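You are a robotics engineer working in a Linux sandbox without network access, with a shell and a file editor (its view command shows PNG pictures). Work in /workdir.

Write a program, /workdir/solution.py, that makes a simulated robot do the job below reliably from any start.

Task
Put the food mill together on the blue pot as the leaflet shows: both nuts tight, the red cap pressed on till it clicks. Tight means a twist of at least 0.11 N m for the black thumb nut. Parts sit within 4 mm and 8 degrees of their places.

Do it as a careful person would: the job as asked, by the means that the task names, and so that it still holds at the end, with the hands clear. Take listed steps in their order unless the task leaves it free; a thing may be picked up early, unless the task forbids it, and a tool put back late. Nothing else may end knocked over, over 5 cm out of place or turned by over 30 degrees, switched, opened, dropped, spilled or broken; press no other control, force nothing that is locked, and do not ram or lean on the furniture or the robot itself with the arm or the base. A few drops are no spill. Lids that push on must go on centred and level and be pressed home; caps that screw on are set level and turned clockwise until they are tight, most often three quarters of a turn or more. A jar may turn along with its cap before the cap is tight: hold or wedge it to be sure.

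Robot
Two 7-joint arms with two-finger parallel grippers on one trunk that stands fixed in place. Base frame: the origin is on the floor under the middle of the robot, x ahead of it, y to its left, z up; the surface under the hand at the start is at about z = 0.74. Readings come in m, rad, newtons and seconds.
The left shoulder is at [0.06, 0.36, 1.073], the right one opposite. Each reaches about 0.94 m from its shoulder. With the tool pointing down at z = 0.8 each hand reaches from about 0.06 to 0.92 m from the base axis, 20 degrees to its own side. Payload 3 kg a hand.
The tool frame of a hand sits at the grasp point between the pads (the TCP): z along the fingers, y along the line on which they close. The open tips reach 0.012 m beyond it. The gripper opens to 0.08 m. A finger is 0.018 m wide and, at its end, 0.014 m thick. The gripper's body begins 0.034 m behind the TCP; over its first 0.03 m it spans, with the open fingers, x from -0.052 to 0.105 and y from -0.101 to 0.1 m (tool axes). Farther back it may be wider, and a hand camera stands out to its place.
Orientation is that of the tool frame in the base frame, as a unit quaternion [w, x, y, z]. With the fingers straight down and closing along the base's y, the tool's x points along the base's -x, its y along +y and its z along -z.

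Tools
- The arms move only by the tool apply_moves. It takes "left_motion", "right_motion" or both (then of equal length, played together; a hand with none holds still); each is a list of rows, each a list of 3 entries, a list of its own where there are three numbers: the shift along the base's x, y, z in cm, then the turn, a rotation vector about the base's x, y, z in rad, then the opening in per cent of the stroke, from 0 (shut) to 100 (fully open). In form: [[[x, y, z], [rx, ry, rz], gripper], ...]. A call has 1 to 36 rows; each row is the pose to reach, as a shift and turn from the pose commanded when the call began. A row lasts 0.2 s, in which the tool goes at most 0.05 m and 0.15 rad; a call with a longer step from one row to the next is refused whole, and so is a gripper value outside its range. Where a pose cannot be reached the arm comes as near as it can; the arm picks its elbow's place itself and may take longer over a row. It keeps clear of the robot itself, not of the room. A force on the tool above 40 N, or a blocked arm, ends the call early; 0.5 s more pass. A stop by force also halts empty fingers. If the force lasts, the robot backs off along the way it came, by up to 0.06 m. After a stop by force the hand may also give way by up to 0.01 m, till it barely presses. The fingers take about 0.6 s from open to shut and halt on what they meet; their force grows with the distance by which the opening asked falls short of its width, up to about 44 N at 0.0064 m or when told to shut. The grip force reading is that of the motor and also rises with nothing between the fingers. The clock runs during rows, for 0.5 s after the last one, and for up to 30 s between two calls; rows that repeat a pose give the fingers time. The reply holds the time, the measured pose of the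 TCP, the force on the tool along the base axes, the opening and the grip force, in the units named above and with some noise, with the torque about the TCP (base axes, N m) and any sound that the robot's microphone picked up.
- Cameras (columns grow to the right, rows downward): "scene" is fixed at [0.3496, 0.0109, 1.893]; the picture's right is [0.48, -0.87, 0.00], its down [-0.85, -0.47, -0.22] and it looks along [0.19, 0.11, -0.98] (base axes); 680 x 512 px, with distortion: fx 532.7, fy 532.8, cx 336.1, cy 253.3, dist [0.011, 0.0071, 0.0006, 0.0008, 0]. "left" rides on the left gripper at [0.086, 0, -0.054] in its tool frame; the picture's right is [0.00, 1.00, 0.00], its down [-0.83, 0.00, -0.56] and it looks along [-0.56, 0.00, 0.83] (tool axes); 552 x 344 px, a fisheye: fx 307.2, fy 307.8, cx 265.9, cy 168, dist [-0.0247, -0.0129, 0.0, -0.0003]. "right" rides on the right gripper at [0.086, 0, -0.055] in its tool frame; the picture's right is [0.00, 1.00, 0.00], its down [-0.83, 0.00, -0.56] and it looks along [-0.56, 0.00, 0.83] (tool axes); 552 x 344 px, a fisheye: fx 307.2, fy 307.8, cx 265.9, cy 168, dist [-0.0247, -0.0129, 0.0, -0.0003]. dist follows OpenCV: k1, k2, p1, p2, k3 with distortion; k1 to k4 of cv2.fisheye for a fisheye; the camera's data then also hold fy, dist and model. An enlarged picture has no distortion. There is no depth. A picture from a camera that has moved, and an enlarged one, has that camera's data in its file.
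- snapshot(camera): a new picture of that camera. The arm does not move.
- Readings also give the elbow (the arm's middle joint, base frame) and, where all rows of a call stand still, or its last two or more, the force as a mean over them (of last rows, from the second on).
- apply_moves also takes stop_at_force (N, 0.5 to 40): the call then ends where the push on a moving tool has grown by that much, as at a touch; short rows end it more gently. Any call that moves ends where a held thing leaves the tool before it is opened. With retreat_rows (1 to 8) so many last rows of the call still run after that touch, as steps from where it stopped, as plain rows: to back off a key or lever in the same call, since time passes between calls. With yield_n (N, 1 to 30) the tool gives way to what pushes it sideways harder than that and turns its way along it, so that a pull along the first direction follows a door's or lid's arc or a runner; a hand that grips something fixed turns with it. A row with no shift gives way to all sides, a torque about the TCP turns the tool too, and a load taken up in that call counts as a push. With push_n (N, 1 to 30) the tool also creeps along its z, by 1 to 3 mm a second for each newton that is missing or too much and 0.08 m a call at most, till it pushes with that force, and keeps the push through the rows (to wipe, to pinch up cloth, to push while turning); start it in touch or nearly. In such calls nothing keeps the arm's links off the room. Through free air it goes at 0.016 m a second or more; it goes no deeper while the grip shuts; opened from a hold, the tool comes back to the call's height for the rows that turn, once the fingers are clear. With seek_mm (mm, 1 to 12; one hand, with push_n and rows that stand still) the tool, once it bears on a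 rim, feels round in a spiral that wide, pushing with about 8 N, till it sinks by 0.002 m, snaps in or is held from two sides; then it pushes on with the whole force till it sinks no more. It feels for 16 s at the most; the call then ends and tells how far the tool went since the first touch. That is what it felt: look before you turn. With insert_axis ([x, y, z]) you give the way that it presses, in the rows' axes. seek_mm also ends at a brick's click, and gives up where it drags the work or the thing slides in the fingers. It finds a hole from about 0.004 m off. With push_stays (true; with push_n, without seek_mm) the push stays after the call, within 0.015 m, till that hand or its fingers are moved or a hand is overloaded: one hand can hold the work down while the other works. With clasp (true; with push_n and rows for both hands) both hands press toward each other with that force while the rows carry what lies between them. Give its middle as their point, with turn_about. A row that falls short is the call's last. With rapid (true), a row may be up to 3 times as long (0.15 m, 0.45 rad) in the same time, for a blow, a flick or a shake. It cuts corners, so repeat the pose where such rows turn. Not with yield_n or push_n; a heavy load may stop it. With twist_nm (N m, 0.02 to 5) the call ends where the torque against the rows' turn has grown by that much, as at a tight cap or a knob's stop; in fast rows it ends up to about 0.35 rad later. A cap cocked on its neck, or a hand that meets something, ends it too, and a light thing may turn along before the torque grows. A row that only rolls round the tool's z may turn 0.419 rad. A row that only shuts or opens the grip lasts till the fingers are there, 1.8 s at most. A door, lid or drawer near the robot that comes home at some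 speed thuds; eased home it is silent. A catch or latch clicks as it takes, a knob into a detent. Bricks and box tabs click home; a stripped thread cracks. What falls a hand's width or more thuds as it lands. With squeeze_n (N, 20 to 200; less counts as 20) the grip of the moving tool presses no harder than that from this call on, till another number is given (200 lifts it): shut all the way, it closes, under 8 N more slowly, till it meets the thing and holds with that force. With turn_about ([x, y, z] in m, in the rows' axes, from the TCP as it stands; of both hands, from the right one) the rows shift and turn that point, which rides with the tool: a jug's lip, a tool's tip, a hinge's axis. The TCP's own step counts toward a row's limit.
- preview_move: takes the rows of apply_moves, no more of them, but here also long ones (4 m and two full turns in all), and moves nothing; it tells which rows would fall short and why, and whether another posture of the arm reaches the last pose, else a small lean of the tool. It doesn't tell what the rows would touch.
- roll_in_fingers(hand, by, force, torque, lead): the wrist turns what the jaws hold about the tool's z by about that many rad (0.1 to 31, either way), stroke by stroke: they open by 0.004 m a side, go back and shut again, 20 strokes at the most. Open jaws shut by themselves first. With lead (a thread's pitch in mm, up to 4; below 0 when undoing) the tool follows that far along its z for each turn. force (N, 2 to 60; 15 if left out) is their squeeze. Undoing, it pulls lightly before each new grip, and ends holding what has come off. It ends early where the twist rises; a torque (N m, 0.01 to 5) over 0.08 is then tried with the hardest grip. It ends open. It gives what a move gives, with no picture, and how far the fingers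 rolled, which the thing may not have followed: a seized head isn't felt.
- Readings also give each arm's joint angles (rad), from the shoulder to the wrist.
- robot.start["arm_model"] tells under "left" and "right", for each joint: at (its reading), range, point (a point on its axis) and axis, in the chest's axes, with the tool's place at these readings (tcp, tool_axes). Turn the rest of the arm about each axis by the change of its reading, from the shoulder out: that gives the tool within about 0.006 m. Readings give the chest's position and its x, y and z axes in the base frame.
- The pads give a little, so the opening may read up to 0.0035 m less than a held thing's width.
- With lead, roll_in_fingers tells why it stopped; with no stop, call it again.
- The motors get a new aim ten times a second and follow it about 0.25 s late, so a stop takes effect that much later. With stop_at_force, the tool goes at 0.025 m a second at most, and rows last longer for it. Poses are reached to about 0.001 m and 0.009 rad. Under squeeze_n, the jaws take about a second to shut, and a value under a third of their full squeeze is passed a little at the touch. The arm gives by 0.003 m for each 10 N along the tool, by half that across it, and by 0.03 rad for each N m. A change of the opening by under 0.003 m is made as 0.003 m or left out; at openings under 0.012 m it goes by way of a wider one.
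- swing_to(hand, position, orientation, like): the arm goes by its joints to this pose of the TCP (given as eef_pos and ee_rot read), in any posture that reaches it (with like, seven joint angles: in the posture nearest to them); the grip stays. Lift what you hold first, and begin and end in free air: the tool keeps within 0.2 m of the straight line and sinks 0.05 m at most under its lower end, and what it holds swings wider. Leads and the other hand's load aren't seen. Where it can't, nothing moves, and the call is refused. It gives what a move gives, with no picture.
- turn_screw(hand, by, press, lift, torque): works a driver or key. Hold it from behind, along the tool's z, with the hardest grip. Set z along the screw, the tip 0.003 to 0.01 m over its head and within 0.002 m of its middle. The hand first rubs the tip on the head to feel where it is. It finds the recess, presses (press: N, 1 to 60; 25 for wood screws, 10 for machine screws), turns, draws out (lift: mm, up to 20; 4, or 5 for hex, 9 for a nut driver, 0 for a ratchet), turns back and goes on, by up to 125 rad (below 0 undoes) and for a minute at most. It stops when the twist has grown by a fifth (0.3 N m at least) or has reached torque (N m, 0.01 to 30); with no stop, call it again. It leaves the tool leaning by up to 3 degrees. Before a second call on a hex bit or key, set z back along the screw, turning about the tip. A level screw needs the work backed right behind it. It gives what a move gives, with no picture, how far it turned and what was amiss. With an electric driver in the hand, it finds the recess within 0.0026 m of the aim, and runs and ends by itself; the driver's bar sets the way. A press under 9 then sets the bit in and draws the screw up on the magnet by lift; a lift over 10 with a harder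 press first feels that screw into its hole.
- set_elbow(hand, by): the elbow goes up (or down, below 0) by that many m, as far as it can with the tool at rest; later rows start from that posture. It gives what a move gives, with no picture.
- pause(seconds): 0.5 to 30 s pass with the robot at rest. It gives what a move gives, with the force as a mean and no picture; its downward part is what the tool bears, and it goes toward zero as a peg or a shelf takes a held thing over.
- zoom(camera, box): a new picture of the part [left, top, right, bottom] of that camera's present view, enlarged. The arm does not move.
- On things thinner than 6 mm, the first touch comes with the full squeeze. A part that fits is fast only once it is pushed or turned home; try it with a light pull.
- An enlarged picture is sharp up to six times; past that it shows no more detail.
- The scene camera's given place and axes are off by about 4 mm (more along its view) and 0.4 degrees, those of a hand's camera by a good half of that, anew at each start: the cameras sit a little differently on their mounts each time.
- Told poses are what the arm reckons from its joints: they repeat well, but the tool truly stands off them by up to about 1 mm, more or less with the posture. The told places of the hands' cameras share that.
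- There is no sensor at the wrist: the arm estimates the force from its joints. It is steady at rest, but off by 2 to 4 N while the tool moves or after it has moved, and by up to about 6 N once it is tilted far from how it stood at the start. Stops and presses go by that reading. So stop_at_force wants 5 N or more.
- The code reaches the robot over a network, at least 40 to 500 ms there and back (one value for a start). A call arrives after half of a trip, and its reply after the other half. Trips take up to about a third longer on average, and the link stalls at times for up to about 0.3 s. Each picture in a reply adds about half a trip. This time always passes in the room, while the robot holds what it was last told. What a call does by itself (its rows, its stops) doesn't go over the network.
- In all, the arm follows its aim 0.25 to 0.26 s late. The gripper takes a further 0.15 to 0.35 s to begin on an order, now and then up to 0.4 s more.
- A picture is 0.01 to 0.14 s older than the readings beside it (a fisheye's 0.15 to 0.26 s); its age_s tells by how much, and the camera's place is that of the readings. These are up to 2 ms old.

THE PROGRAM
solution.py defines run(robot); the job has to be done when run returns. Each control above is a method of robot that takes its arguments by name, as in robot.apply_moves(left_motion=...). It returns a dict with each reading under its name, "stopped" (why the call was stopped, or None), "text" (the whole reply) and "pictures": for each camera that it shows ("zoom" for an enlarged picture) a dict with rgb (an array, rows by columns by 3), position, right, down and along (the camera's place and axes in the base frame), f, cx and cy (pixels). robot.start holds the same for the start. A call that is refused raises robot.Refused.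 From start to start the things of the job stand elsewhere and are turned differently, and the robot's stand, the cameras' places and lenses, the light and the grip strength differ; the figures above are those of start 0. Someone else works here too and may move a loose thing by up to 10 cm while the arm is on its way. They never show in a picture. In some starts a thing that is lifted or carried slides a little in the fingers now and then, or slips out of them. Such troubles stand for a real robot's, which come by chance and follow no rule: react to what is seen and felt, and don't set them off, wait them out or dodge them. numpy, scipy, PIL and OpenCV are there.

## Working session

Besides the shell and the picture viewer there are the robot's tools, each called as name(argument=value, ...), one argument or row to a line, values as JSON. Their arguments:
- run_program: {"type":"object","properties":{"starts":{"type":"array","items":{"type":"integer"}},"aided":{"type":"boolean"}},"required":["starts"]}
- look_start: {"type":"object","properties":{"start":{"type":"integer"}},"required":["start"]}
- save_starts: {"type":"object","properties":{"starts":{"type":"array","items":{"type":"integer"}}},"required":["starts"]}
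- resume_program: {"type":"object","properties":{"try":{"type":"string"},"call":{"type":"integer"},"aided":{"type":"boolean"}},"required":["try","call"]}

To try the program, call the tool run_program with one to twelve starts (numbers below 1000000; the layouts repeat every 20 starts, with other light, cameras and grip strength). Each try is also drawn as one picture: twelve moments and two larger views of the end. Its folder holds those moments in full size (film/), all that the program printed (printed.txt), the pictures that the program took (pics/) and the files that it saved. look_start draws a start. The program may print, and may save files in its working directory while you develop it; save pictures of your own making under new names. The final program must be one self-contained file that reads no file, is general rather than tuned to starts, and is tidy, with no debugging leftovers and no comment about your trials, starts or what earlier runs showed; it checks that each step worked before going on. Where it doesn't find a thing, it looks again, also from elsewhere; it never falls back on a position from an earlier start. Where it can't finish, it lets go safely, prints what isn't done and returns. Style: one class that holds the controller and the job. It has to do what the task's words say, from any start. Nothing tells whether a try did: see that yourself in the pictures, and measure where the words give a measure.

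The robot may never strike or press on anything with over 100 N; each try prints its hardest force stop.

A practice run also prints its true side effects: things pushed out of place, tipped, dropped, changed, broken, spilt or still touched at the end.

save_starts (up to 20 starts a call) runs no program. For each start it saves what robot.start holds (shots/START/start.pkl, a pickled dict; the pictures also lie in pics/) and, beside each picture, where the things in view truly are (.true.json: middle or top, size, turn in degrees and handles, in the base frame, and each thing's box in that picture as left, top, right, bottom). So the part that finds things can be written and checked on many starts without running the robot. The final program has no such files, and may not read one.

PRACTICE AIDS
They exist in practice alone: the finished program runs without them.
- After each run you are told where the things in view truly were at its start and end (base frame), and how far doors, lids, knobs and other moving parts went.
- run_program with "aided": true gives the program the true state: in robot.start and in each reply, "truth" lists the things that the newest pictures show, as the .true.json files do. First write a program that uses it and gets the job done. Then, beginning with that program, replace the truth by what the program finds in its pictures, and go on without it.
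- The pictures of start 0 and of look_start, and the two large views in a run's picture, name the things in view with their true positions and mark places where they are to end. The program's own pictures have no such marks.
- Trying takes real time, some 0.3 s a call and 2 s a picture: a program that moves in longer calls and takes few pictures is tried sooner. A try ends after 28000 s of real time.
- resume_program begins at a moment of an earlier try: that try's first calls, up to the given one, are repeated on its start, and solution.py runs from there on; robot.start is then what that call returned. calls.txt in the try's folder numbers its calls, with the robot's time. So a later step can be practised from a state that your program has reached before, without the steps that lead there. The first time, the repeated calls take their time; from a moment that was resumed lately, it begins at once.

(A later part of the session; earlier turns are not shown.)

```bash
cd /workdir; cat src/10_geometry.py src/20_*.py
```

```text
"""Put the food mill together on the blue pot, in the order of the leaflet.

Every part is found by fitting a wire model of it to the edges in the hand
cameras' pictures: on the table, again in the fingers, and once more in its
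place. Poses are 4 x 4 matrices in the base frame; lengths are in metres.
"""
from types import SimpleNamespace

import cv2
import numpy as np
from scipy.spatial.transform import Rotation

MM = 0.001
DEG = np.pi / 180
UP = np.array([0.0, 0.0, 1.0])
TOOL_DOWN = np.diag([-1.0, 1.0, -1.0, 1.0])


# ---------------------------------------------------------------- geometry

def pose(position=(0, 0, 0), turn=(0, 0, 0)):
    """The pose at a position, turned by a rotation vector."""
    matrix = np.eye(4)
    matrix[:3, :3] = Rotation.from_rotvec(turn).as_matrix()
    matrix[:3, 3] = position
    return matrix


def shift(x=0.0, y=0.0, z=0.0):
    return pose((x, y, z))


def spin(angle):
    return pose(turn=(0, 0, angle))


def pitch(angle):
    return pose(turn=(0, angle, 0))


def inverse(matrix):
    return np.linalg.inv(matrix)


def carry(matrix, points):
    return np.asarray(points) @ matrix[:3, :3].T + matrix[:3, 3]


def rotvec(matrix):
    return Rotation.from_matrix(matrix[:3, :3]).as_rotvec()


def wrap(angle, period=2 * np.pi):
    return (angle + period / 2) % period - period / 2


def length(vector):
    return np.linalg.norm(vector, axis=-1)


def tilt_of(matrix):
    return np.arccos(np.clip(matrix[2, 2], -1, 1))


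def swing_and_yaw(matrix):
    """Split an orientation into a turn about the vertical and the lean that follows it."""
    axis = np.cross(UP, matrix[:3, 2])
    lean = axis / max(length(axis), 1e-9) * tilt_of(matrix)
    level = pose(turn=-lean) @ matrix
    return lean, np.arctan2(level[1, 0], level[0, 0])


def yaw_of(matrix):
    return swing_and_yaw(matrix)[1]


def levelled(matrix):
    return pose(matrix[:3, 3], (0, 0, yaw_of(matrix)))


def apart(a, b):
    """Horizontal distance between two poses."""
    return length(a[:2, 3] - b[:2, 3])


# ------------------------------------------------------------------ shapes
# Shapes are written in millimetres, with z up from the part's foot. An edge
# sample holds a point, the edge's direction and, for the outline of a round
# wall, its signed radius (the point then lies on the axis).

def curve(points):
    points = np.asarray(points, float)
    along = np.diff(points, axis=0)
    middle = (points[1:] + points[:-1]) / 2
    return np.c_[middle * MM, along / length(along)[:, None], np.zeros(len(along))]


def line(a, b, count):
    return curve(np.linspace(a, b, count + 1))


def circle(radius, z, count, x=0.0):
    angle = np.linspace(0, 2 * np.pi, count, endpoint=False)
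    cos, sin, zero = np.cos(angle), np.sin(angle), np.zeros(count)
    return np.c_[(x + radius * cos) * MM, radius * sin * MM, zero + z * MM, -sin, cos, zero, zero]


def wall(radius, z0, z1, count, x=0.0):
    axis = line((x, 0, z0), (x, 0, z1), count)
    return np.vstack([axis + [0, 0, 0, 0, 0, 0, side * radius * MM] for side in (-1, 1)])


def rectangle(x0, x1, half, z, along, across):
    """A level rectangle, left open at its corners."""
    return np.vstack([line((x0 + 1, y, z), (x1 - 1, y, z), along) for y in (-half, half)]
                     + [line((x, 1 - half, z), (x, half - 1, z), across) for x in (x0, x1)])


def twofold(edges):
    return np.vstack([edges, edges * [-1, -1, 1, -1, -1, 1, 1]])


def ring(z0, z1, outer, inner=-99.0, x=0.0):
    """A round solid; a radius may be a pair, for its lower and its upper end."""
    return "ring", np.r_[z0, z1, np.broadcast_to(outer, 2), np.broadcast_to(inner, 2), x] * MM


def box(x0, x1, y0, y1, z0, z1):
    return "box", np.array([[x0, y0, z0], [x1, y1, z1]]) * MM


def blades(radius, high, low):
    """Two blades, each winding down from one height to the other over a third of a turn."""
    return "blades", np.array([radius, high, low]) * MM


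def gap(solids, points):
    """How far points lie outside a set of solids (below zero inside)."""
    nearest = np.full(points.shape[:-1], np.inf)
    for form, size in solids:
        if form == "box":
            outside = np.maximum(size[0] - points, points - size[1]).max(-1)
        elif form == "blades":
            radius = np.hypot(points[..., 0], points[..., 1])
            turn = wrap(np.arctan2(points[..., 1], points[..., 0]) - 60 * DEG, np.pi) / (60 * DEG)
            above = points[..., 2] - np.interp(turn, (-1, 1), size[1:])
            outside = np.maximum.reduce([radius - size[0], (np.abs(turn) - 1) * radius, above, -4 * MM - above])
        else:
            z0, z1, outer0, outer1, inner0, inner1, x = size
            z = points[..., 2]
            part = np.clip((z - z0) / (z1 - z0), 0, 1)
            radius = np.hypot(points[..., 0] - x, points[..., 1])
            outside = np.maximum.reduce([z0 - z, z - z1, radius - outer0 - part * (outer1 - outer0),
                                         inner0 + part * (inner1 - inner0) - radius])
        nearest = np.minimum(nearest, outside)
    return nearest


def skin(solids, step):
    """Points spread over the surfaces of solids."""
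    def steps(low, high):
        return np.linspace(low, high, int(np.ceil((high - low) / step)) + 1)

    clouds = []
    for form, size in solids:
        if form == "box":
            grid = np.stack(np.meshgrid(*map(steps, size[0], size[1])), -1).reshape(-1, 3)
            clouds.append(grid[gap([(form, size)], grid) > -1e-6])
            continue
        if form == "blades":
            radius, turn = (grid.ravel() for grid in np.meshgrid(steps(0, size[0]), np.linspace(0, 120 * DEG, 25)))
            blade = np.c_[radius * np.cos(turn), radius * np.sin(turn), np.interp(turn, (0, 120 * DEG), size[1:])]
            clouds += [blade, blade * [-1, -1, 1]]
            continue
        z0, z1, outer0, outer1, inner0, inner1, x = size
        for z in steps(z0, z1):
            outer, inner = (np.interp(z, (z0, z1), ends) for ends in ((outer0, outer1), (inner0, inner1)))
            for radius in steps(max(inner, 0), outer) if z == z1 else [outer]:
                angle = steps(0, 2 * np.pi * radius) / max(radius, 1e-9)
                clouds.append(np.c_[x + radius * np.cos(angle), radius * np.sin(angle), np.full(len(angle), z)])
    return np.vstack(clouds)


def shape(edges, solids, period=0.0, step=4 * MM):
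    """Edges to fit, and solids that hide them and take up room.

    The shape looks the same after a turn by period about z (0: after any turn).
    """
    cloud = skin(solids, step)
    low, high = cloud.min(0), cloud.max(0)
    middle = (low + high) / 2
    return SimpleNamespace(edges=np.vstack(edges), groups=edges, solids=solids, cloud=cloud, period=period,
                           middle=middle, height=high[2], radius=length(cloud - middle).max())


def blade_edges():
    turn = np.linspace(0, 120 * DEG, 25)
    rim = np.c_[45.2 * np.cos(turn), 45.2 * np.sin(turn), np.linspace(22.0, 2.2, 25)]
    spokes = [line(end * [0.3, 0.3, 1], end, 10) for end in (rim[0], rim[-1])]
    return [twofold(edge) for edge in [curve(rim)] + spokes]


def knurl(z):
    turn = np.linspace(0, 2 * np.pi, 73)
    radius = 11.35 + 0.43 * np.cos(12 * turn)
    return curve(np.c_[radius * np.cos(turn), radius * np.sin(turn), np.full(73, z)])


SHAPES = {
    "pot": shape(
        [circle(75, 80, 72), circle(72, 80, 72), wall(75, 10, 76, 10)],
        [ring(0, 80, 75, 72), ring(0, 3, 75)]),
    "hopper": shape(
        [circle(86, 60, 72), circle(83, 60, 72), circle(43, 3, 36),
         twofold(line((112, -12, 59.6), (112, 12, 59.6), 6)),
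         twofold(np.vstack([line((90, y, 59.6), (110, y, 59.6), 5) for y in (-13.8, 13.8)])),
         twofold(wall(3, 62, 79, 6, x=98.1))],
        [ring(3, 60, (53, 86), (50, 83)), ring(0, 3, 53, 43), ring(20, 23, 80, 62),
         box(86, 111.8, -13.6, 13.6, 50, 59.6), box(-111.8, -86, -13.6, 13.6, 50, 59.6),
         ring(60, 81, 3, x=98.1), ring(60, 81, 3, x=-98.1)], np.pi),
    "disc": shape(
        [circle(48.5, 3, 72), circle(9, 18, 28), circle(3.45, 18, 20), wall(9, 6, 17, 4)],
        [ring(0, 3, 48.5), ring(3, 18, 9, 3.45)]),
    "paddle": shape(
        blade_edges() + [circle(12.5, 24, 24), wall(12.5, 14, 23, 3), wall(5, 26, 61, 14), wall(3, 75, 84, 6),
                         circle(2, 86.2, 10),
                         twofold(np.vstack([line((3.55, y, 63), (3.55, y, 72), 4) for y in (-3.55, 3.55)]))],
        [ring(0, 13, 3), ring(13, 24, 12.5), ring(24, 62, 5), box(-3.55, 3.55, -3.55, 3.55, 62, 74),
         ring(74, 86, 3), blades(45, 21.8, 2)], np.pi),
    "sleeve": shape(
        [circle(10, 28, 36), circle(5.5, 28, 24), wall(10, 2, 26, 10), circle(10, 0, 24), circle(5.5, 0, 16)],
        [ring(0, 28, 10, 5.5)]),
    "bar": shape(
        [rectangle(-112, 112, 11, 8, 44, 6), circle(5.55, 8, 20), twofold(circle(3.5, 8, 14, x=98.1))],
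        [box(-112, 112, -11, 11, 0, 8)], np.pi),
    "bar on hopper": shape(
        [rectangle(-112, 112, 11, 8, 44, 6), circle(86, 0, 72), circle(83, 0, 72)],
        [box(-112, 112, -11, 11, 0, 8), ring(-57, 0, (53, 86), (50, 83))], np.pi),
    "stud": shape(
        [wall(3, 1, 10.5, 10), circle(2.1, 13, 16), circle(3, 0.1, 16)],
        [ring(0, 11, 3), ring(11, 13, (3, 2.1))]),
    "nut": shape(
        [knurl(16), circle(3.3, 16, 20), wall(11.9, 5, 15, 8), knurl(4.5)[::2],
         circle(8, 0, 28), wall(8, 0.5, 4, 2), circle(3.3, 0, 20)],
        [ring(4.5, 16, 11.2, 3.3), ring(0, 4.5, 8, 3.3)], 30 * DEG),
    "crank": shape(
        [rectangle(-9.7, 9.7, 9.78, 12.08, 7, 7), rectangle(-4, 4, 4, 12.08, 5, 5),
         rectangle(-9.7, 9.7, 9.78, 0.4, 5, 5),
         twofold(np.vstack([line((9.65, y, 1), (9.65, y, 11), 4) for y in (-9.77, 9.77)])),
         np.vstack([line((12, y, 7.3), (58, y, 7.3), 12) for y in (-7.76, 7.76)]),
         np.vstack([line((12, y, 1.63), (58, y, 1.63), 8) for y in (-7.76, 7.76)]),
         wall(11.85, 29, 40, 6, x=55.95), circle(11.7, 42.8, 24, x=55.95), circle(5.9, 7.6, 14, x=55.95)],
        [box(-9.65, 9.65, -9.75, 9.75, 0, 12), box(9.65, 64, -7.7, 7.7, 1.6, 7.2),
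         ring(7, 26, (5, 11.5), x=55.95), ring(26, 42.8, 11.4, x=55.95), ring(42.8, 46, (11, 7), x=55.95)],
        2 * np.pi),
    "cap": shape(
        [circle(10, 14.8, 36), wall(10, 1, 14, 8), circle(10, 0, 28)],
        [ring(0, 14.8, 10), ring(14.8, 18, (10, 2))]),
    "bush": shape(
        [circle(9, 16, 28), circle(3.5, 16, 20)],
        [ring(0, 16, 9, 3.5)]),
    "leaflet": shape(
        [line((1, -205, 2), (1, 205, 2), 30)] + [line((6, y, 6), (62, y, 86), 20) for y in (-210, 210)],
        [box(0.7 * z, 0.7 * z + 12, -210, 210, z, z + 12) for z in range(0, 265, 12)], 2 * np.pi, 12 * MM),
}


def finger_shape(opening):
    """The edges of both finger tips in the tool frame, to find the camera's mount by."""
    ends = [((8.0, 1.5, 10.4), (8.05, 8.7, 10.5)), ((8.3, 9.9, 10.3), (8.3, 13.6, 10.3)),
            ((8.9, 9.45, 9.6), (9.1, 9.35, -5.0)), ((8.95, 1.7, -5.4), (9.05, 8.6, -5.5)),
            ((-8.15, 0.7, -5.6), (-8.0, 7.2, -5.85)), ((8.0, 8.0, -5.9), (-7.4, 8.0, -5.9)),
            ((8.85, 14.3, 9.2), (8.9, 14.4, -5.0))]
    edges = np.vstack([line(a, b, int(length(np.subtract(a, b)))) for a, b in ends]) + [0, opening / 2, 0, 0, 0, 0, 0]
    edges = np.vstack([edges, edges * [1, -1, 1, 1, -1, 1, 1]])
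    return SimpleNamespace(edges=edges, solids=[], cloud=edges[:, :3], middle=np.zeros(3), radius=0.01)


def finger_solids(opening):
    inner, solids = opening / MM / 2, []
    for y0, y1, z0, z1 in ((0, 15, -6.5, 12), (8, 21, -15, -6.5), (12, 27, -26, -15), (10, 27, -34, -26)):
        solids += [box(-9.5, 9.5, inner + y0, inner + y1, z0, z1), box(-9.5, 9.5, -inner - y1, -inner - y0, z0, z1)]
    return solids


HAND_BODY = [box(-40, 40, -108, 108, -125, -34), box(0, 111, -34, 34, -125, -34), box(-55, 0, -34, 34, -125, -50),
             ring(-260, -100, 60)]
HAND_CORNERS = np.array([(x, side * y, -34) for x, y in ((-52, 28), (105, 28), (-34, 102), (34, 102))
                         for side in (-1, 1)]) * MM
```

```bash
cd /workdir; cat src/30_vision.py src/35_survey.py
```

```text
# ------------------------------------------------------------------ vision
# A view holds a picture, the camera's pose (x right, y down, z along), its
# lens, and what may stand in the way: pairs of solids and their pose.

def told_camera(picture):
    axes = np.array([picture["right"], picture["down"], picture["along"]]).T
    return pose(picture["position"], Rotation.from_matrix(axes).as_rotvec())


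def make_view(picture, camera, blockers=()):
    tone = np.log(picture["rgb"].astype(np.float32) + 20)
    return SimpleNamespace(rgb=picture["rgb"], tone=tone, camera=camera, f=picture["f"],
                           centre=np.array([picture["cx"], picture["cy"]]), blockers=list(blockers), fields={})


def fisheye_pixels(lens, points):
    """Pixels of points given in a hand camera's frame."""
    off_axis = np.hypot(points[..., 0], points[..., 1]) + 1e-12
    angle = np.arctan2(off_axis, points[..., 2])
    scale = angle * np.polyval(list(lens["dist"][::-1]) + [1], angle ** 2) / off_axis
    return np.stack([lens["f"] * scale * points[..., 0] + lens["cx"],
                     lens["fy"] * scale * points[..., 1] + lens["cy"]], -1)


def edge_field(tone, faint=0.02):
    """Edge direction as a doubled angle; its size goes toward 1 on a clear edge."""
    tone = cv2.GaussianBlur(tone, (0, 0), 1.0)
    gx, gy = (cv2.Sobel(tone, cv2.CV_32F, *order, scale=0.125) for order in ((1, 0), (0, 1)))
    xx, yy, xy = (gx * gx).mean(-1), (gy * gy).mean(-1), (gx * gy).mean(-1)
    return np.stack([xx - yy, 2 * xy], -1) / (xx + yy + faint ** 2)[..., None]


def project(edges, poses, view):
    """Pixels and normals of edge samples, for each of several poses."""
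    local = (inverse(view.camera) @ poses).astype(np.float32 if len(poses) > 9 else float)
    turn, edges = local[:, :3, :3].transpose(0, 2, 1), edges.astype(local.dtype)
    points = edges[:, :3] @ turn + local[:, None, :3, 3]
    along = edges[:, 3:6] @ turn
    across = np.cross(along, points)
    walls = edges[:, 6] != 0
    if walls.any():
        radius, side = edges[walls, 6], across[:, walls]
        points[:, walls] += side * (radius / np.sqrt(np.maximum((side ** 2).sum(-1) - radius ** 2, 1e-6)))[..., None]
        across[:, walls] = np.cross(along[:, walls], points[:, walls])
    pixels = points[..., :2] / np.maximum(points[..., 2:], 1e-3) * view.f + view.centre.astype(local.dtype)
    return pixels, across[..., :2] / (np.hypot(across[..., :1], across[..., 1:2]) + 1e-12)


def visible(part, at, view):
    """Which edge samples are in the picture and not hidden."""
    eye = view.camera[:3, 3]
    points, along = carry(at, part.edges[:, :3]), part.edges[:, 3:6] @ at[:3, :3].T
    side = np.cross(along, points - eye)
    squarely = length(side) / length(points - eye)
    points = points + side / (length(side)[:, None] + 1e-9) * part.edges[:, 6:] * 1.06
    toward = (eye - points) / length(eye - points)[:, None]
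    steps = np.r_[np.arange(0.7, 12, 1.0), np.arange(12, 60, 2.0), np.arange(60, 200, 3.0)] * MM
    rays = points[:, None] + toward[:, None] * steps[:, None]
    seen = (squarely > 0.2) & (gap(part.solids, carry(inverse(at), rays)).min(1) > -0.1 * MM)
    rays = rays[:, steps < length(eye - points).max()].astype(np.float32)
    for solids, place in view.blockers:
        seen[seen] = gap(solids, carry(inverse(place), rays[seen])).min(1, initial=1.0) > -0.1 * MM
    pixels = project(part.edges, at[None], view)[0][0]
    return seen & (pixels > 3).all(1) & (pixels < np.array(view.rgb.shape[1::-1]) - 4).all(1)


def moved(poses, steps, frame):
    """Poses after small steps (shift, turn) along the axes of a frame and about its origin."""
    change = np.tile(np.eye(4), (len(steps), 1, 1))
    change[:, :3, :3] = Rotation.from_rotvec(steps[:, 3:]).as_matrix()
    change[:, :3, 3] = steps[:, :3]
    return frame @ change @ inverse(frame) @ poses


def agreement(edges, poses, view, grain):
    """Summed agreement of edge samples with the picture at a grain in metres, per pose."""
    distance = length(poses[0, :3, 3] - view.camera[:3, 3])
    shrink = 2 ** max(0, round(2 * np.log2(grain * view.f / distance)) / 2)
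    if shrink not in view.fields:
        small = cv2.resize(view.tone, None, fx=1 / shrink, fy=1 / shrink, interpolation=cv2.INTER_AREA)
        view.fields[shrink] = np.pad(edge_field(small), ((1, 1), (1, 1), (0, 0)))
    field, sums = view.fields[shrink], []
    for start in range(0, len(poses), 2000):
        pixels, normals = project(edges, poses[start:start + 2000], view)
        index = np.clip((pixels + 0.5) / shrink + 1, 0, np.array(field.shape[1::-1]) - 1).astype(np.int32)
        found = field.reshape(-1, 2)[index[..., 1] * field.shape[1] + index[..., 0]]
        nx, ny = normals[..., 0], normals[..., 1]
        match = np.maximum(found[..., 0] * (nx * nx - ny * ny) + found[..., 1] * 2 * nx * ny, 0)
        sums.append((match ** 3).sum(1))
    return np.concatenate(sums)


def search(part, start, views, spread, frame, tries):
    """The best step from a pose within a spread, by breeding from coarse to fine."""
    random = np.random.default_rng(0)
    lever = np.r_[1, 1, 1, np.full(3, length(carry(inverse(frame) @ start, part.cloud)).max())]
    grain = np.clip((spread * lever).max() / 6, 0.2 * MM, part.radius / 18)
    steps = random.uniform(-1, 1, (tries, 6)) * spread
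    steps[0] = 0
    best = steps[0]
    for generation in range(9):
        if generation % 3 == 0:
            loose = generation == 0 and spread[3:].max() > 20 * DEG
            seen = [visible(part, moved(start, best[None], frame)[0], view) | loose for view in views]
        poses = moved(start, steps, frame)
        thin = 1 + len(steps) // 5000
        score = sum(agreement(part.edges[shown][::thin], poses, view, grain) for view, shown in zip(views, seen))
        parents = steps[np.argsort(-score)[:max(12, len(steps) // (20 if generation < 2 else 10))]]
        best = parents[0]
        count = max(300, len(steps) // 2)
        jitter = random.normal(size=(count, 6)) * np.minimum(grain * 1.2 / lever, spread / 2)
        children = parents[random.integers(len(parents), size=count)] + jitter
        steps = np.vstack([parents, np.clip(children, -spread, spread)])
        if generation >= 2:
            grain = max(grain * 0.72, 0.12 * MM)
    return best


def nearest_edges(view, pixels, normals, reach):
    """Along each normal, the offset of the likeliest edge and its contrast."""
    offsets = np.arange(-reach - 1.5, reach + 1.6, 0.5)
    profile = 0
    for slide in (-2, -1, 0, 1, 2):
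        spots = (pixels + slide * normals[:, ::-1] * [1, -1])[:, None] + offsets[:, None] * normals[:, None]
        spots = spots.astype(np.float32)
        profile = profile + cv2.remap(view.rgb.astype(np.float32), spots[..., 0], spots[..., 1], cv2.INTER_LINEAR,
                                      borderMode=cv2.BORDER_REPLICATE) / 5
    slope = length(profile[:, 4:] - profile[:, :-4])
    contrast = slope / length(profile[:, 4:] + profile[:, :-4] + 40) * 2
    offsets = offsets[3:-3]
    before, here, after = slope[:, :-2], slope[:, 1:-1], slope[:, 2:]
    peaks = (here >= before) & (here > after)
    merit = peaks * np.minimum(contrast[:, 1:-1], 0.15) * np.exp(-(offsets / reach) ** 2)
    row, pick = np.arange(len(pixels)), merit.argmax(1)
    bend = np.minimum((before - 2 * here + after)[row, pick], -1e-6)
    return offsets[pick] + 0.25 * (before - after)[row, pick] / bend, (peaks * contrast[:, 1:-1])[row, pick]


def polish(part, start, step, views, spread, frame):
    """Draw a step onto the nearest edges; returns the pose and which edge samples were found."""
    probes = np.vstack([np.zeros(6), np.eye(6) * 1e-5])
    for turn, reach in enumerate((5, 4, 3, 2.5, 2.5, 2.5)):
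        poses = moved(start, step + probes, frame)
        if turn in (0, 3):
            seen = [part.edges[visible(part, poses[0], view)] for view in views]
        normal, target, found = np.diag(spread ** -2), -step / spread ** 2, []
        for view, edges in zip(views, seen):
            if len(edges) < 8:
                continue
            pixels, normals = project(edges, poses, view)
            offset, contrast = nearest_edges(view, pixels[0], normals[0], reach)
            slope = ((pixels[1:] - pixels[0]) * normals[0]).sum(-1).T / 1e-5
            weight = contrast ** 2 / (contrast ** 2 + 0.05 ** 2) / (1 + (offset / (0.3 * reach)) ** 2) ** 2 / 4
            normal = normal + slope.T @ (slope * weight[:, None])
            target = target + slope.T @ (weight * offset)
            found.extend((np.abs(offset) < 1.3) & (contrast > 0.03))
        step = step + np.linalg.solve(normal, target)
    return moved(start, step[None], frame)[0], found


def fit(part, start, views, spread, frame=None, tries=1500):
    """Fit a part's pose to views; returns it with the share of its edges that were found.

    The spread bounds the shift and turn from start, along the axes of the frame
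    (by default the base's axes, at the part's middle). Views from different
    places never quite agree, so the edges are counted in each by itself.
    """
    spread = np.maximum(np.asarray(spread, float), 1e-7)
    frame = pose(carry(start, part.middle)) if frame is None else frame
    at, found = polish(part, start, search(part, start, views, spread, frame, tries), views, spread, frame)
    if len(views) > 1:
        play = np.r_[np.full(3, 0.1 * MM), np.full(3, 1e-7)]
        found = [hit for view in views for hit in polish(part, at, np.zeros(6), [view], play, frame)[1]]
    return at, (np.mean(found) if len(found) >= 20 else 0.0)


def looks_like(kind, at, view):
    """Tell the small round parts apart by their colour."""
    if kind not in ("nut", "cap", "sleeve"):
        return True
    part = SHAPES[kind]
    points = carry(inverse(view.camera), carry(at, part.middle))
    middle, size = points[:2] / points[2] * view.f + view.centre, 10 * MM / points[2] * view.f
    rows, columns = np.indices(view.rgb.shape[:2])[:, ::4, ::4]
    radius, colours = np.hypot(columns - middle[0], rows - middle[1]) / size, view.rgb[::4, ::4]
    if not (radius < 0.8).any():
        return False
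    own, around = (np.median(colours[zone], 0) + 1.0 for zone in (radius < 0.8, radius > 1.7))
    red, dark = own[0] * own[2] > 1.6 * own[1] ** 2, own[1] < 0.62 * around[1]
    return {"cap": red, "nut": dark and not red, "sleeve": not red and own[2] > 0.62 * around[2]}[kind]


# --------------------------------------------------------------- table map
# Wide pictures are laid flat on planes at several heights and averaged. What
# truly lies at a height agrees between the pictures; prints and shadows fade.

TABLE = 0.74
BOARD = 8 * MM
CELL = 2 * MM
BINS = 8
ON_THE_POT = {"hopper": 60 * MM, "bar": 120 * MM}
TINTS = {"nut": (-0.33, -0.33, -0.33), "cap": (1.0, -1.0, 0.0), "sleeve": (-0.5, 0.0, 1.5)}


def table_map(shots, low, high):
    """Edge directions and tints of a region; shots are pairs of a picture and its camera."""
    x, y = np.meshgrid(np.arange(low[0], high[0], CELL), np.arange(low[1], high[1], CELL))
    grid = np.stack([x, y, np.full(x.shape, TABLE)], -1)
    angles = np.arange(BINS) * 2 * np.pi / BINS
    sheets = []
    for picture, camera in shots:
        pixels = fisheye_pixels(picture, carry(inverse(camera), grid)).astype(np.float32)
        clear = (picture["rgb"].shape[1] - 2, picture["cy"] + 0.22 * picture["f"])
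        valid = (pixels > 1).all(-1) & (pixels < clear).all(-1)
        valid &= length(grid[..., :2] - camera[:2, 3]) < camera[2, 3] - TABLE
        sharp = 0.4 * CELL * picture["f"] / (camera[2, 3] - TABLE)
        rgb = cv2.remap(cv2.GaussianBlur(picture["rgb"], (0, 0), sharp), pixels[..., 0], pixels[..., 1],
                        cv2.INTER_LINEAR, borderMode=cv2.BORDER_REPLICATE)
        tone = np.log(rgb.astype(np.float32) + 8)
        edges = np.maximum(edge_field(tone) @ np.float32([np.cos(angles), np.sin(angles)]), 0) ** 3
        tints = (tone - np.log(cv2.medianBlur(rgb, 31).astype(np.float32) + 8)) @ np.float32([*TINTS.values()]).T
        layers = np.dstack([edges, np.clip(tints, 0, 1), np.ones(x.shape)]) * valid[..., None] * 255
        sheets.append((layers.astype(np.uint8), camera[:3, 3]))
    return SimpleNamespace(sheets=sheets, low=np.array(low), size=x.shape, planes={})


def plane(table, height):
    """The averaged layers at a height over the table."""
    key = round(height / (4 * MM))
    if key not in table.planes:
        total = 0
        for layers, eye in table.sheets:
            scale = 1 - key * 4 * MM / (eye[2] - TABLE)
            warp = np.c_[np.eye(2) * scale, (eye[:2] - table.low) / CELL * (1 - scale)]
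            total = total + cv2.warpAffine(layers, warp, table.size[::-1]).astype(np.uint16)
        mean = total[..., :-1] * np.float32(255) / (total[..., -1:] + np.float32(150))
        table.planes[key] = np.ascontiguousarray(mean.astype(np.uint8).transpose(2, 0, 1))
    return table.planes[key]


def peaks(table, score, count):
    """Places of the highest peaks of a score map, with their cells."""
    rows, columns = np.nonzero((score == cv2.dilate(score, np.ones((15, 15), np.uint8))) & (score > 0))
    order = np.argsort(-score[rows, columns])[:count]
    return [(table.low + CELL * np.array([columns[i], rows[i]]), (rows[i], columns[i])) for i in order]


def rest_poses(kind):
    """The ways in which a part commonly stands, relative to the table under it."""
    if kind == "leaflet":
        return [spin(turn) for turn in np.arange(-30, 31, 1.0) * DEG]
    part = SHAPES[kind]
    stances = [shift(z=z) for z in (0, BOARD)]
    if kind in ON_THE_POT:
        stances += [shift(z=ON_THE_POT[kind])]
    if kind == "paddle":
        stances += [shift(z=11 * MM)] + [
            pose((0, 0, z * MM), side * lean * DEG * np.array([np.cos(axis * DEG), np.sin(axis * DEG), 0]))
            for lean, axis, z in ((12, 118, 2), (19, 97, 6), (24, 107, 6)) for side in (-1, 1)]
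    step = (7 if kind == "paddle" else 5) * MM / part.radius
    return [spin(turn) @ stance for turn in np.arange(0, part.period or step, step) for stance in stances]


def outline_matches(table, kind, count=6):
    """The likeliest poses of a part, each with its score; every stretch of its outline counts."""
    edges = SHAPES[kind].edges
    edges = edges[(edges[:, 6] == 0) & (np.abs(edges[:, 5]) < 0.9) & (edges[:, 2] > 0.5 * MM)]
    edges = edges[np.linspace(0, len(edges) - 1, 72).astype(int)]
    stances = rest_poses(kind)
    rows, columns = table.size
    best, which = np.zeros(table.size, np.float32), np.zeros(table.size, int)
    for number, stance in enumerate(stances):
        points, along = carry(stance, edges[:, :3]), edges[:, 3:6] @ stance[:3, :3].T
        bins = np.round((np.arctan2(along[:, 1], along[:, 0]) / np.pi + 0.5) * BINS).astype(int) % BINS
        sums = np.full((8, rows, columns), 40, np.uint16)
        for i, (x, y) in enumerate(np.round(points[:, :2] / CELL).astype(int)):
            if abs(x) < columns and abs(y) < rows:
                source = plane(table, points[i, 2])[bins[i], max(y, 0):rows + min(y, 0), max(x, 0):columns + min(x, 0)]
                sums[i // 9, max(-y, 0):rows + min(-y, 0), max(-x, 0):columns + min(-x, 0)] += source
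        product = sums.prod(0, dtype=np.float32)
        which[product > best] = number
        best = np.maximum(best, product)
    score = best ** (1 / 8) / (255 * 9)
    return [(score[cell], shift(*place, TABLE) @ stances[which[cell]]) for place, cell in peaks(table, score, count)]


def tint_matches(table, kind, count=25):
    """The likeliest places of a small part, each with its score."""
    height = BOARD / 2 + 0.7 * SHAPES[kind].height
    layer = plane(table, height)[BINS + list(TINTS).index(kind)].astype(np.float32) / 255
    around = np.max([np.roll(cv2.blur(layer, (5, 5)), (round(11 * np.cos(turn)), round(11 * np.sin(turn))), (0, 1))
                     for turn in np.arange(12) * 30 * DEG], 0)
    score = cv2.GaussianBlur(layer, (0, 0), 2.5) - 0.6 * around
    return [(score[cell], shift(*place, TABLE + BOARD / 2)) for place, cell in peaks(table, score, count)]


def free_spots(table, places, earlier):
    """Flat, empty spots amid the things, each with the radius of its room."""
    outline = np.array([*places, *(spot for spot, _ in earlier)])
    inside = np.zeros(table.size, np.uint8)
    cv2.fillConvexPoly(inside, cv2.convexHull(((outline - table.low) / CELL).astype(np.int32)), 1)
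    busy = np.maximum(plane(table, 0)[:BINS].max(0), plane(table, BOARD)[:BINS].max(0)) > 60
    room = cv2.distanceTransform((~busy).astype(np.uint8), cv2.DIST_L2, 5) * CELL * inside
    rows, columns = np.nonzero(room[::10, ::10] > 25 * MM)
    return [(table.low + CELL * 10 * np.array([column, row]), room[10 * row, 10 * column])
            for row, column in zip(rows, columns)]
```

```bash
cd /workdir; cat src/40_arms.py src/45_steps.py
```

```text
# -------------------------------------------------------------------- arms

SIDES = {"left": 1, "right": -1}
SHOULDERS = {hand: np.array([0.06, 0.36 * side, 1.073]) for hand, side in SIDES.items()}
PARKS = {hand: shift(0.36, 0.63 * side, 1.06) @ TOOL_DOWN for hand, side in SIDES.items()}
PARK_JOINTS = [-0.73, -0.5, 0.0, 2.5, 0.0, 1.15, -0.73]
WIDE_OPEN = 0.08
ROLL_RANGE = 140 * DEG


def azimuth(hand, point):
    return np.arctan2(*(point[:2] - SHOULDERS[hand][:2])[::-1])


def easy_yaw(hand, point):
    """The tool's yaw in the middle of the wrist's range."""
    return azimuth(hand, point) - SIDES[hand] * 45 * DEG


def tool_angles(hand, tool):
    """The tool's lean, and its yaw counted the way that the wrist can turn."""
    lean, yaw = swing_and_yaw(tool @ TOOL_DOWN)
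    middle = easy_yaw(hand, tool[:3, 3])
    return lean, middle + wrap(yaw - middle)


def wrist_of(hand, tool):
    flange = tool[:3, 3] - 0.207 * tool[:3, 2]
    inward = SHOULDERS[hand] - flange
    inward -= tool[:3, 2] * (inward @ tool[:3, 2])
    return flange + 0.088 * inward / length(inward)


def stretch_of(hand, tool):
    return length(wrist_of(hand, tool) - SHOULDERS[hand])


def strain(hand, tool):
    """How awkward a pose is for an arm; infinite where the arm can't take it."""
    lean, yaw = tool_angles(hand, tool)
    roll = abs(yaw - easy_yaw(hand, tool[:3, 3])) / ROLL_RANGE
    stretch, (ahead, aside, _) = stretch_of(hand, tool), wrist_of(hand, tool)
    across_body = tool[1, 3] * SIDES[hand] < -0.3 or (aside * SIDES[hand] < 0 and ahead < 0.25)
    if not 0.2 < stretch < 0.705 or roll > 1 or length(lean) > 50 * DEG or across_body:
        return np.inf
    return roll ** 2 / 2 + (length(lean) / (35 * DEG)) ** 2 + max(0, stretch - 0.67) / 0.04


def leg(hand, start, end, step=45 * MM):
    """The poses of a straight move, one for each row."""
    (lean0, yaw0), (lean1, yaw1) = tool_angles(hand, start), tool_angles(hand, end)
    way, turn = (end - start)[:3, 3], np.hypot(yaw1 - yaw0, length(lean1 - lean0))
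    count = int(np.ceil(max(length(way) / step, turn / 0.13, 1)))
    return [pose(start[:3, 3] + part * way, lean0 + part * (lean1 - lean0))
            @ spin(yaw0 + part * (yaw1 - yaw0)) @ TOOL_DOWN for part in np.arange(1, count + 1) / count]


def detour(hand, start, end):
    """A station farther out, where a straight move would fold the arm up too tightly."""
    nearest = min(leg(hand, start, end), key=lambda tool: stretch_of(hand, tool))
    lack = min(0.25, stretch_of(hand, start), stretch_of(hand, end)) - stretch_of(hand, nearest)
    return [shift(x=2 * lack) @ nearest] if lack > 0.02 else []


def through(hand, start, stations, step=45 * MM):
    """The poses of straight moves through stations."""
    poses = [start]
    for station in stations:
        poses += leg(hand, poses[-1], station, step)
    return poses[1:]


def at_height(tool, height):
    return shift(z=height - tool[2, 3]) @ tool


# ------------------------------------------------------------- the leaflet

def step(base, seat, entry, grip, width, drop=0.0, guide=None):
    """One step of the leaflet, in millimetres.

    The part's foot goes to seat on its base, centred on the guide if it has one,
    and first meets it entry higher up. It is gripped at the height grip, where it
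    is so wide, and is let go drop over its seat.
    """
    return SimpleNamespace(base=base, guide=guide, seat=shift(*np.array(seat) * MM), entry=entry * MM,
                           grip=grip * MM, width=width * MM, drop=drop * MM)


STEPS = {
    "hopper": step("pot", (0, 0, 60), 20, 51.6, 4.0),
    "disc": step("hopper", (0, 0, 3), 12, 22.5, 17.3, drop=2.5),
    "paddle": step("hopper", (0, 0, 8), 13, 57, 9.2, guide="disc"),
    "sleeve": step("paddle", (0, 0, 24), 62, 27, 19.2, drop=3.5),
    "bar": step("hopper", (0, 0, 60), 25, 13.7, 21.7, guide="paddle"),
    "nut 1": step("bar", (98.1, 0, 8), 13, 15, 23.0, drop=7, guide="stud 1"),
    "nut 2": step("bar", (-98.1, 0, 8), 13, 15, 23.0, drop=7, guide="stud 2"),
    "crank": step("paddle", (0, 0, 62), 24, 15, 19.2),
    "cap": step("paddle", (0, 0, 74), 12, 15, 19.2, drop=4),
}
STEADY_ROWS = 6
LOOK_GAP = 15 * MM
LOOK_ASIDE = 35 * MM
PICK_GAP = 45 * MM
SAG = 25 * MM
FINGER_PLAY = 16 * MM
OFF_GROOVE = 2.5 * MM
FINGER_TIP = 12 * MM
POT_PLAY = 38 * MM
NUT_TORQUE = 0.2
CAP_FORCES = (14, 22, 30)
NUDGES = np.array([(0, 0), (0.4, 0), (1.1, 0), (0.5, 0.9), (0.5, -0.9), (-1, 0), (-0.5, 0.9), (-0.5, -0.9)])


def kind_of(name):
    return name.split()[0]


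def shape_of(name):
    return SHAPES[kind_of(name)]


def spread_of(name, sideways, upward, tilt, turn):
    """How far a fit may stray, in millimetres and degrees."""
    turn = min(turn * DEG, shape_of(name).period / 2)
    return [sideways * MM, sideways * MM, upward * MM, tilt * DEG, tilt * DEG, turn]


def ways_to_hold(name, at):
    """Tool poses in a part's frame, each with its pitch from the part's axis and a cost.

    Round parts are held beside the groove in the pads, in which they can wedge.
    In a tight spot, the bar may be taken by its end, the crank by its knob and a small part by its top.
    A disc that lies askew in the hopper may be taken with the hand upright; it squares up in the pads.
    """
    part, spec = shape_of(name), STEPS[name]
    if name == "hopper":
        rim = shift(0, 80 * MM, spec.grip) @ pose(turn=(-33 * DEG, 0, 0))
        return [(spin(turn) @ rim @ spin(flip) @ TOOL_DOWN, 0.0, 0.0)
                for turn in np.arange(24) * 15 * DEG for flip in (0, np.pi)]
    lean = at[:3, :3].T @ swing_and_yaw(at)[0]
    level = np.arctan2(lean[1], lean[0]) - np.pi / 2
    if tilt_of(at) < 35 * DEG:
        turns, pitches = level + np.arange(24) * 15 * DEG, np.outer([0, 12, 22, 28, 35, 50, 65], (-1, 1)).ravel()[1:]
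        middle = min(spec.grip, part.height - 6 * MM)
        offset = shift(-OFF_GROOVE * (part.period < np.pi or name == "paddle"), 0, middle - spec.grip)
    else:
        turns, pitches = (level, level + np.pi), np.arange(-160, 161, 3)
        middle, offset = part.middle[2] + MM, shift(z=-4 * MM)
    places = {"bar": [(slide, 0, (0, np.pi)) for slide in range(-100, 101, 25)],
              "crank": [(0, 0, (0, np.pi)), (56, 22, turns)]}.get(name, [(0, 0, turns)])
    if kind_of(name) in TINTS and tilt_of(at) < 35 * DEG:
        places += [(0, 5, turns)]
    ways = [(shift(slide * MM, 0, middle + rise * MM) @ spin(turn) @ TOOL_DOWN @ pitch(angle) @ offset,
             angle, abs(slide) / 15 + rise / 2)
            for slide, rise, headings in places for turn in headings for angle in pitches * DEG]
    if name == "disc" and at[2, 3] > TABLE + 40 * MM and tilt_of(at) < 35 * DEG:
        upright = [inverse(at) @ levelled(at @ shift(z=middle)) @ spin(turn) @ TOOL_DOWN @ offset for turn in turns]
        ways += [(grasp, np.arcsin(grasp[2, 0]), 1 + 20 * abs(grasp[2, 1]))
                 for grasp in upright if abs(grasp[2, 1]) < 10 * DEG]
    return ways


def handicap(name, grasp):
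    """What it costs to fit a part that hangs off its middle, or hides its own seat from the camera."""
    facing = np.arctan2(grasp[1, 0], grasp[0, 0])
    if name == "paddle":
        return min(abs(wrap(facing - 150 * DEG, np.pi)) / (25 * DEG), 1.0)
    off_middle = name in ("bar", "crank") and abs(grasp[0, 3]) > 10 * MM
    return np.inf if off_middle or (name == "crank" and abs(facing) < np.pi / 2) else 0.0


def slip_searches(name):
    """Ever wider searches for a part in the fingers, each as a spread in the pads' axes and a number of tries.

    A part slides along the pads or swings between them; the crank hangs by its hub and mostly droops.
    """
    turn = 15 if kind_of(name) == "nut" else 4
    rows = [(1, 1, 0.5, 0.5, turn, 1500), (7, 7, 0.5, 0.5, turn, 3500), (7, 7, 2, 14, turn, 9000),
            (20, 20, 6, 28, 25, 30000)]
    if name == "crank":
        rows = [(1, 1, 0.5, 4, 4, 2500), (1, 7, 0.5, 4, 4, 3500), (2, 5, 1, 14, 4, 9000), (4, 7, 1, 28, 4, 15000)]
    return [([across * MM, MM, along * MM, rock * DEG, swing * DEG, min(turn * DEG, shape_of(name).period / 2)], tries)
            for across, along, rock, swing, turn, tries in rows]


def release_tilt(name, angle):
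    """The tilt at which to let go of a part held at a pitch, and its cost.

    The part is to fall upright; a small one may be laid on its side on the way there.
    """
    options = [(0.0, np.inf)]
    for stance, cost in [(0, 0)] + [(side * np.pi / 2, 25) for side in (-1, 1) if kind_of(name) in TINTS]:
        tilt = np.clip(stance, -22 * DEG - angle, 38 * DEG - angle)
        if abs(tilt - stance) < 34 * DEG:
            options.append((tilt, cost + abs(tilt - stance) / (2 * DEG)))
    return min(options, key=lambda option: option[1])
```

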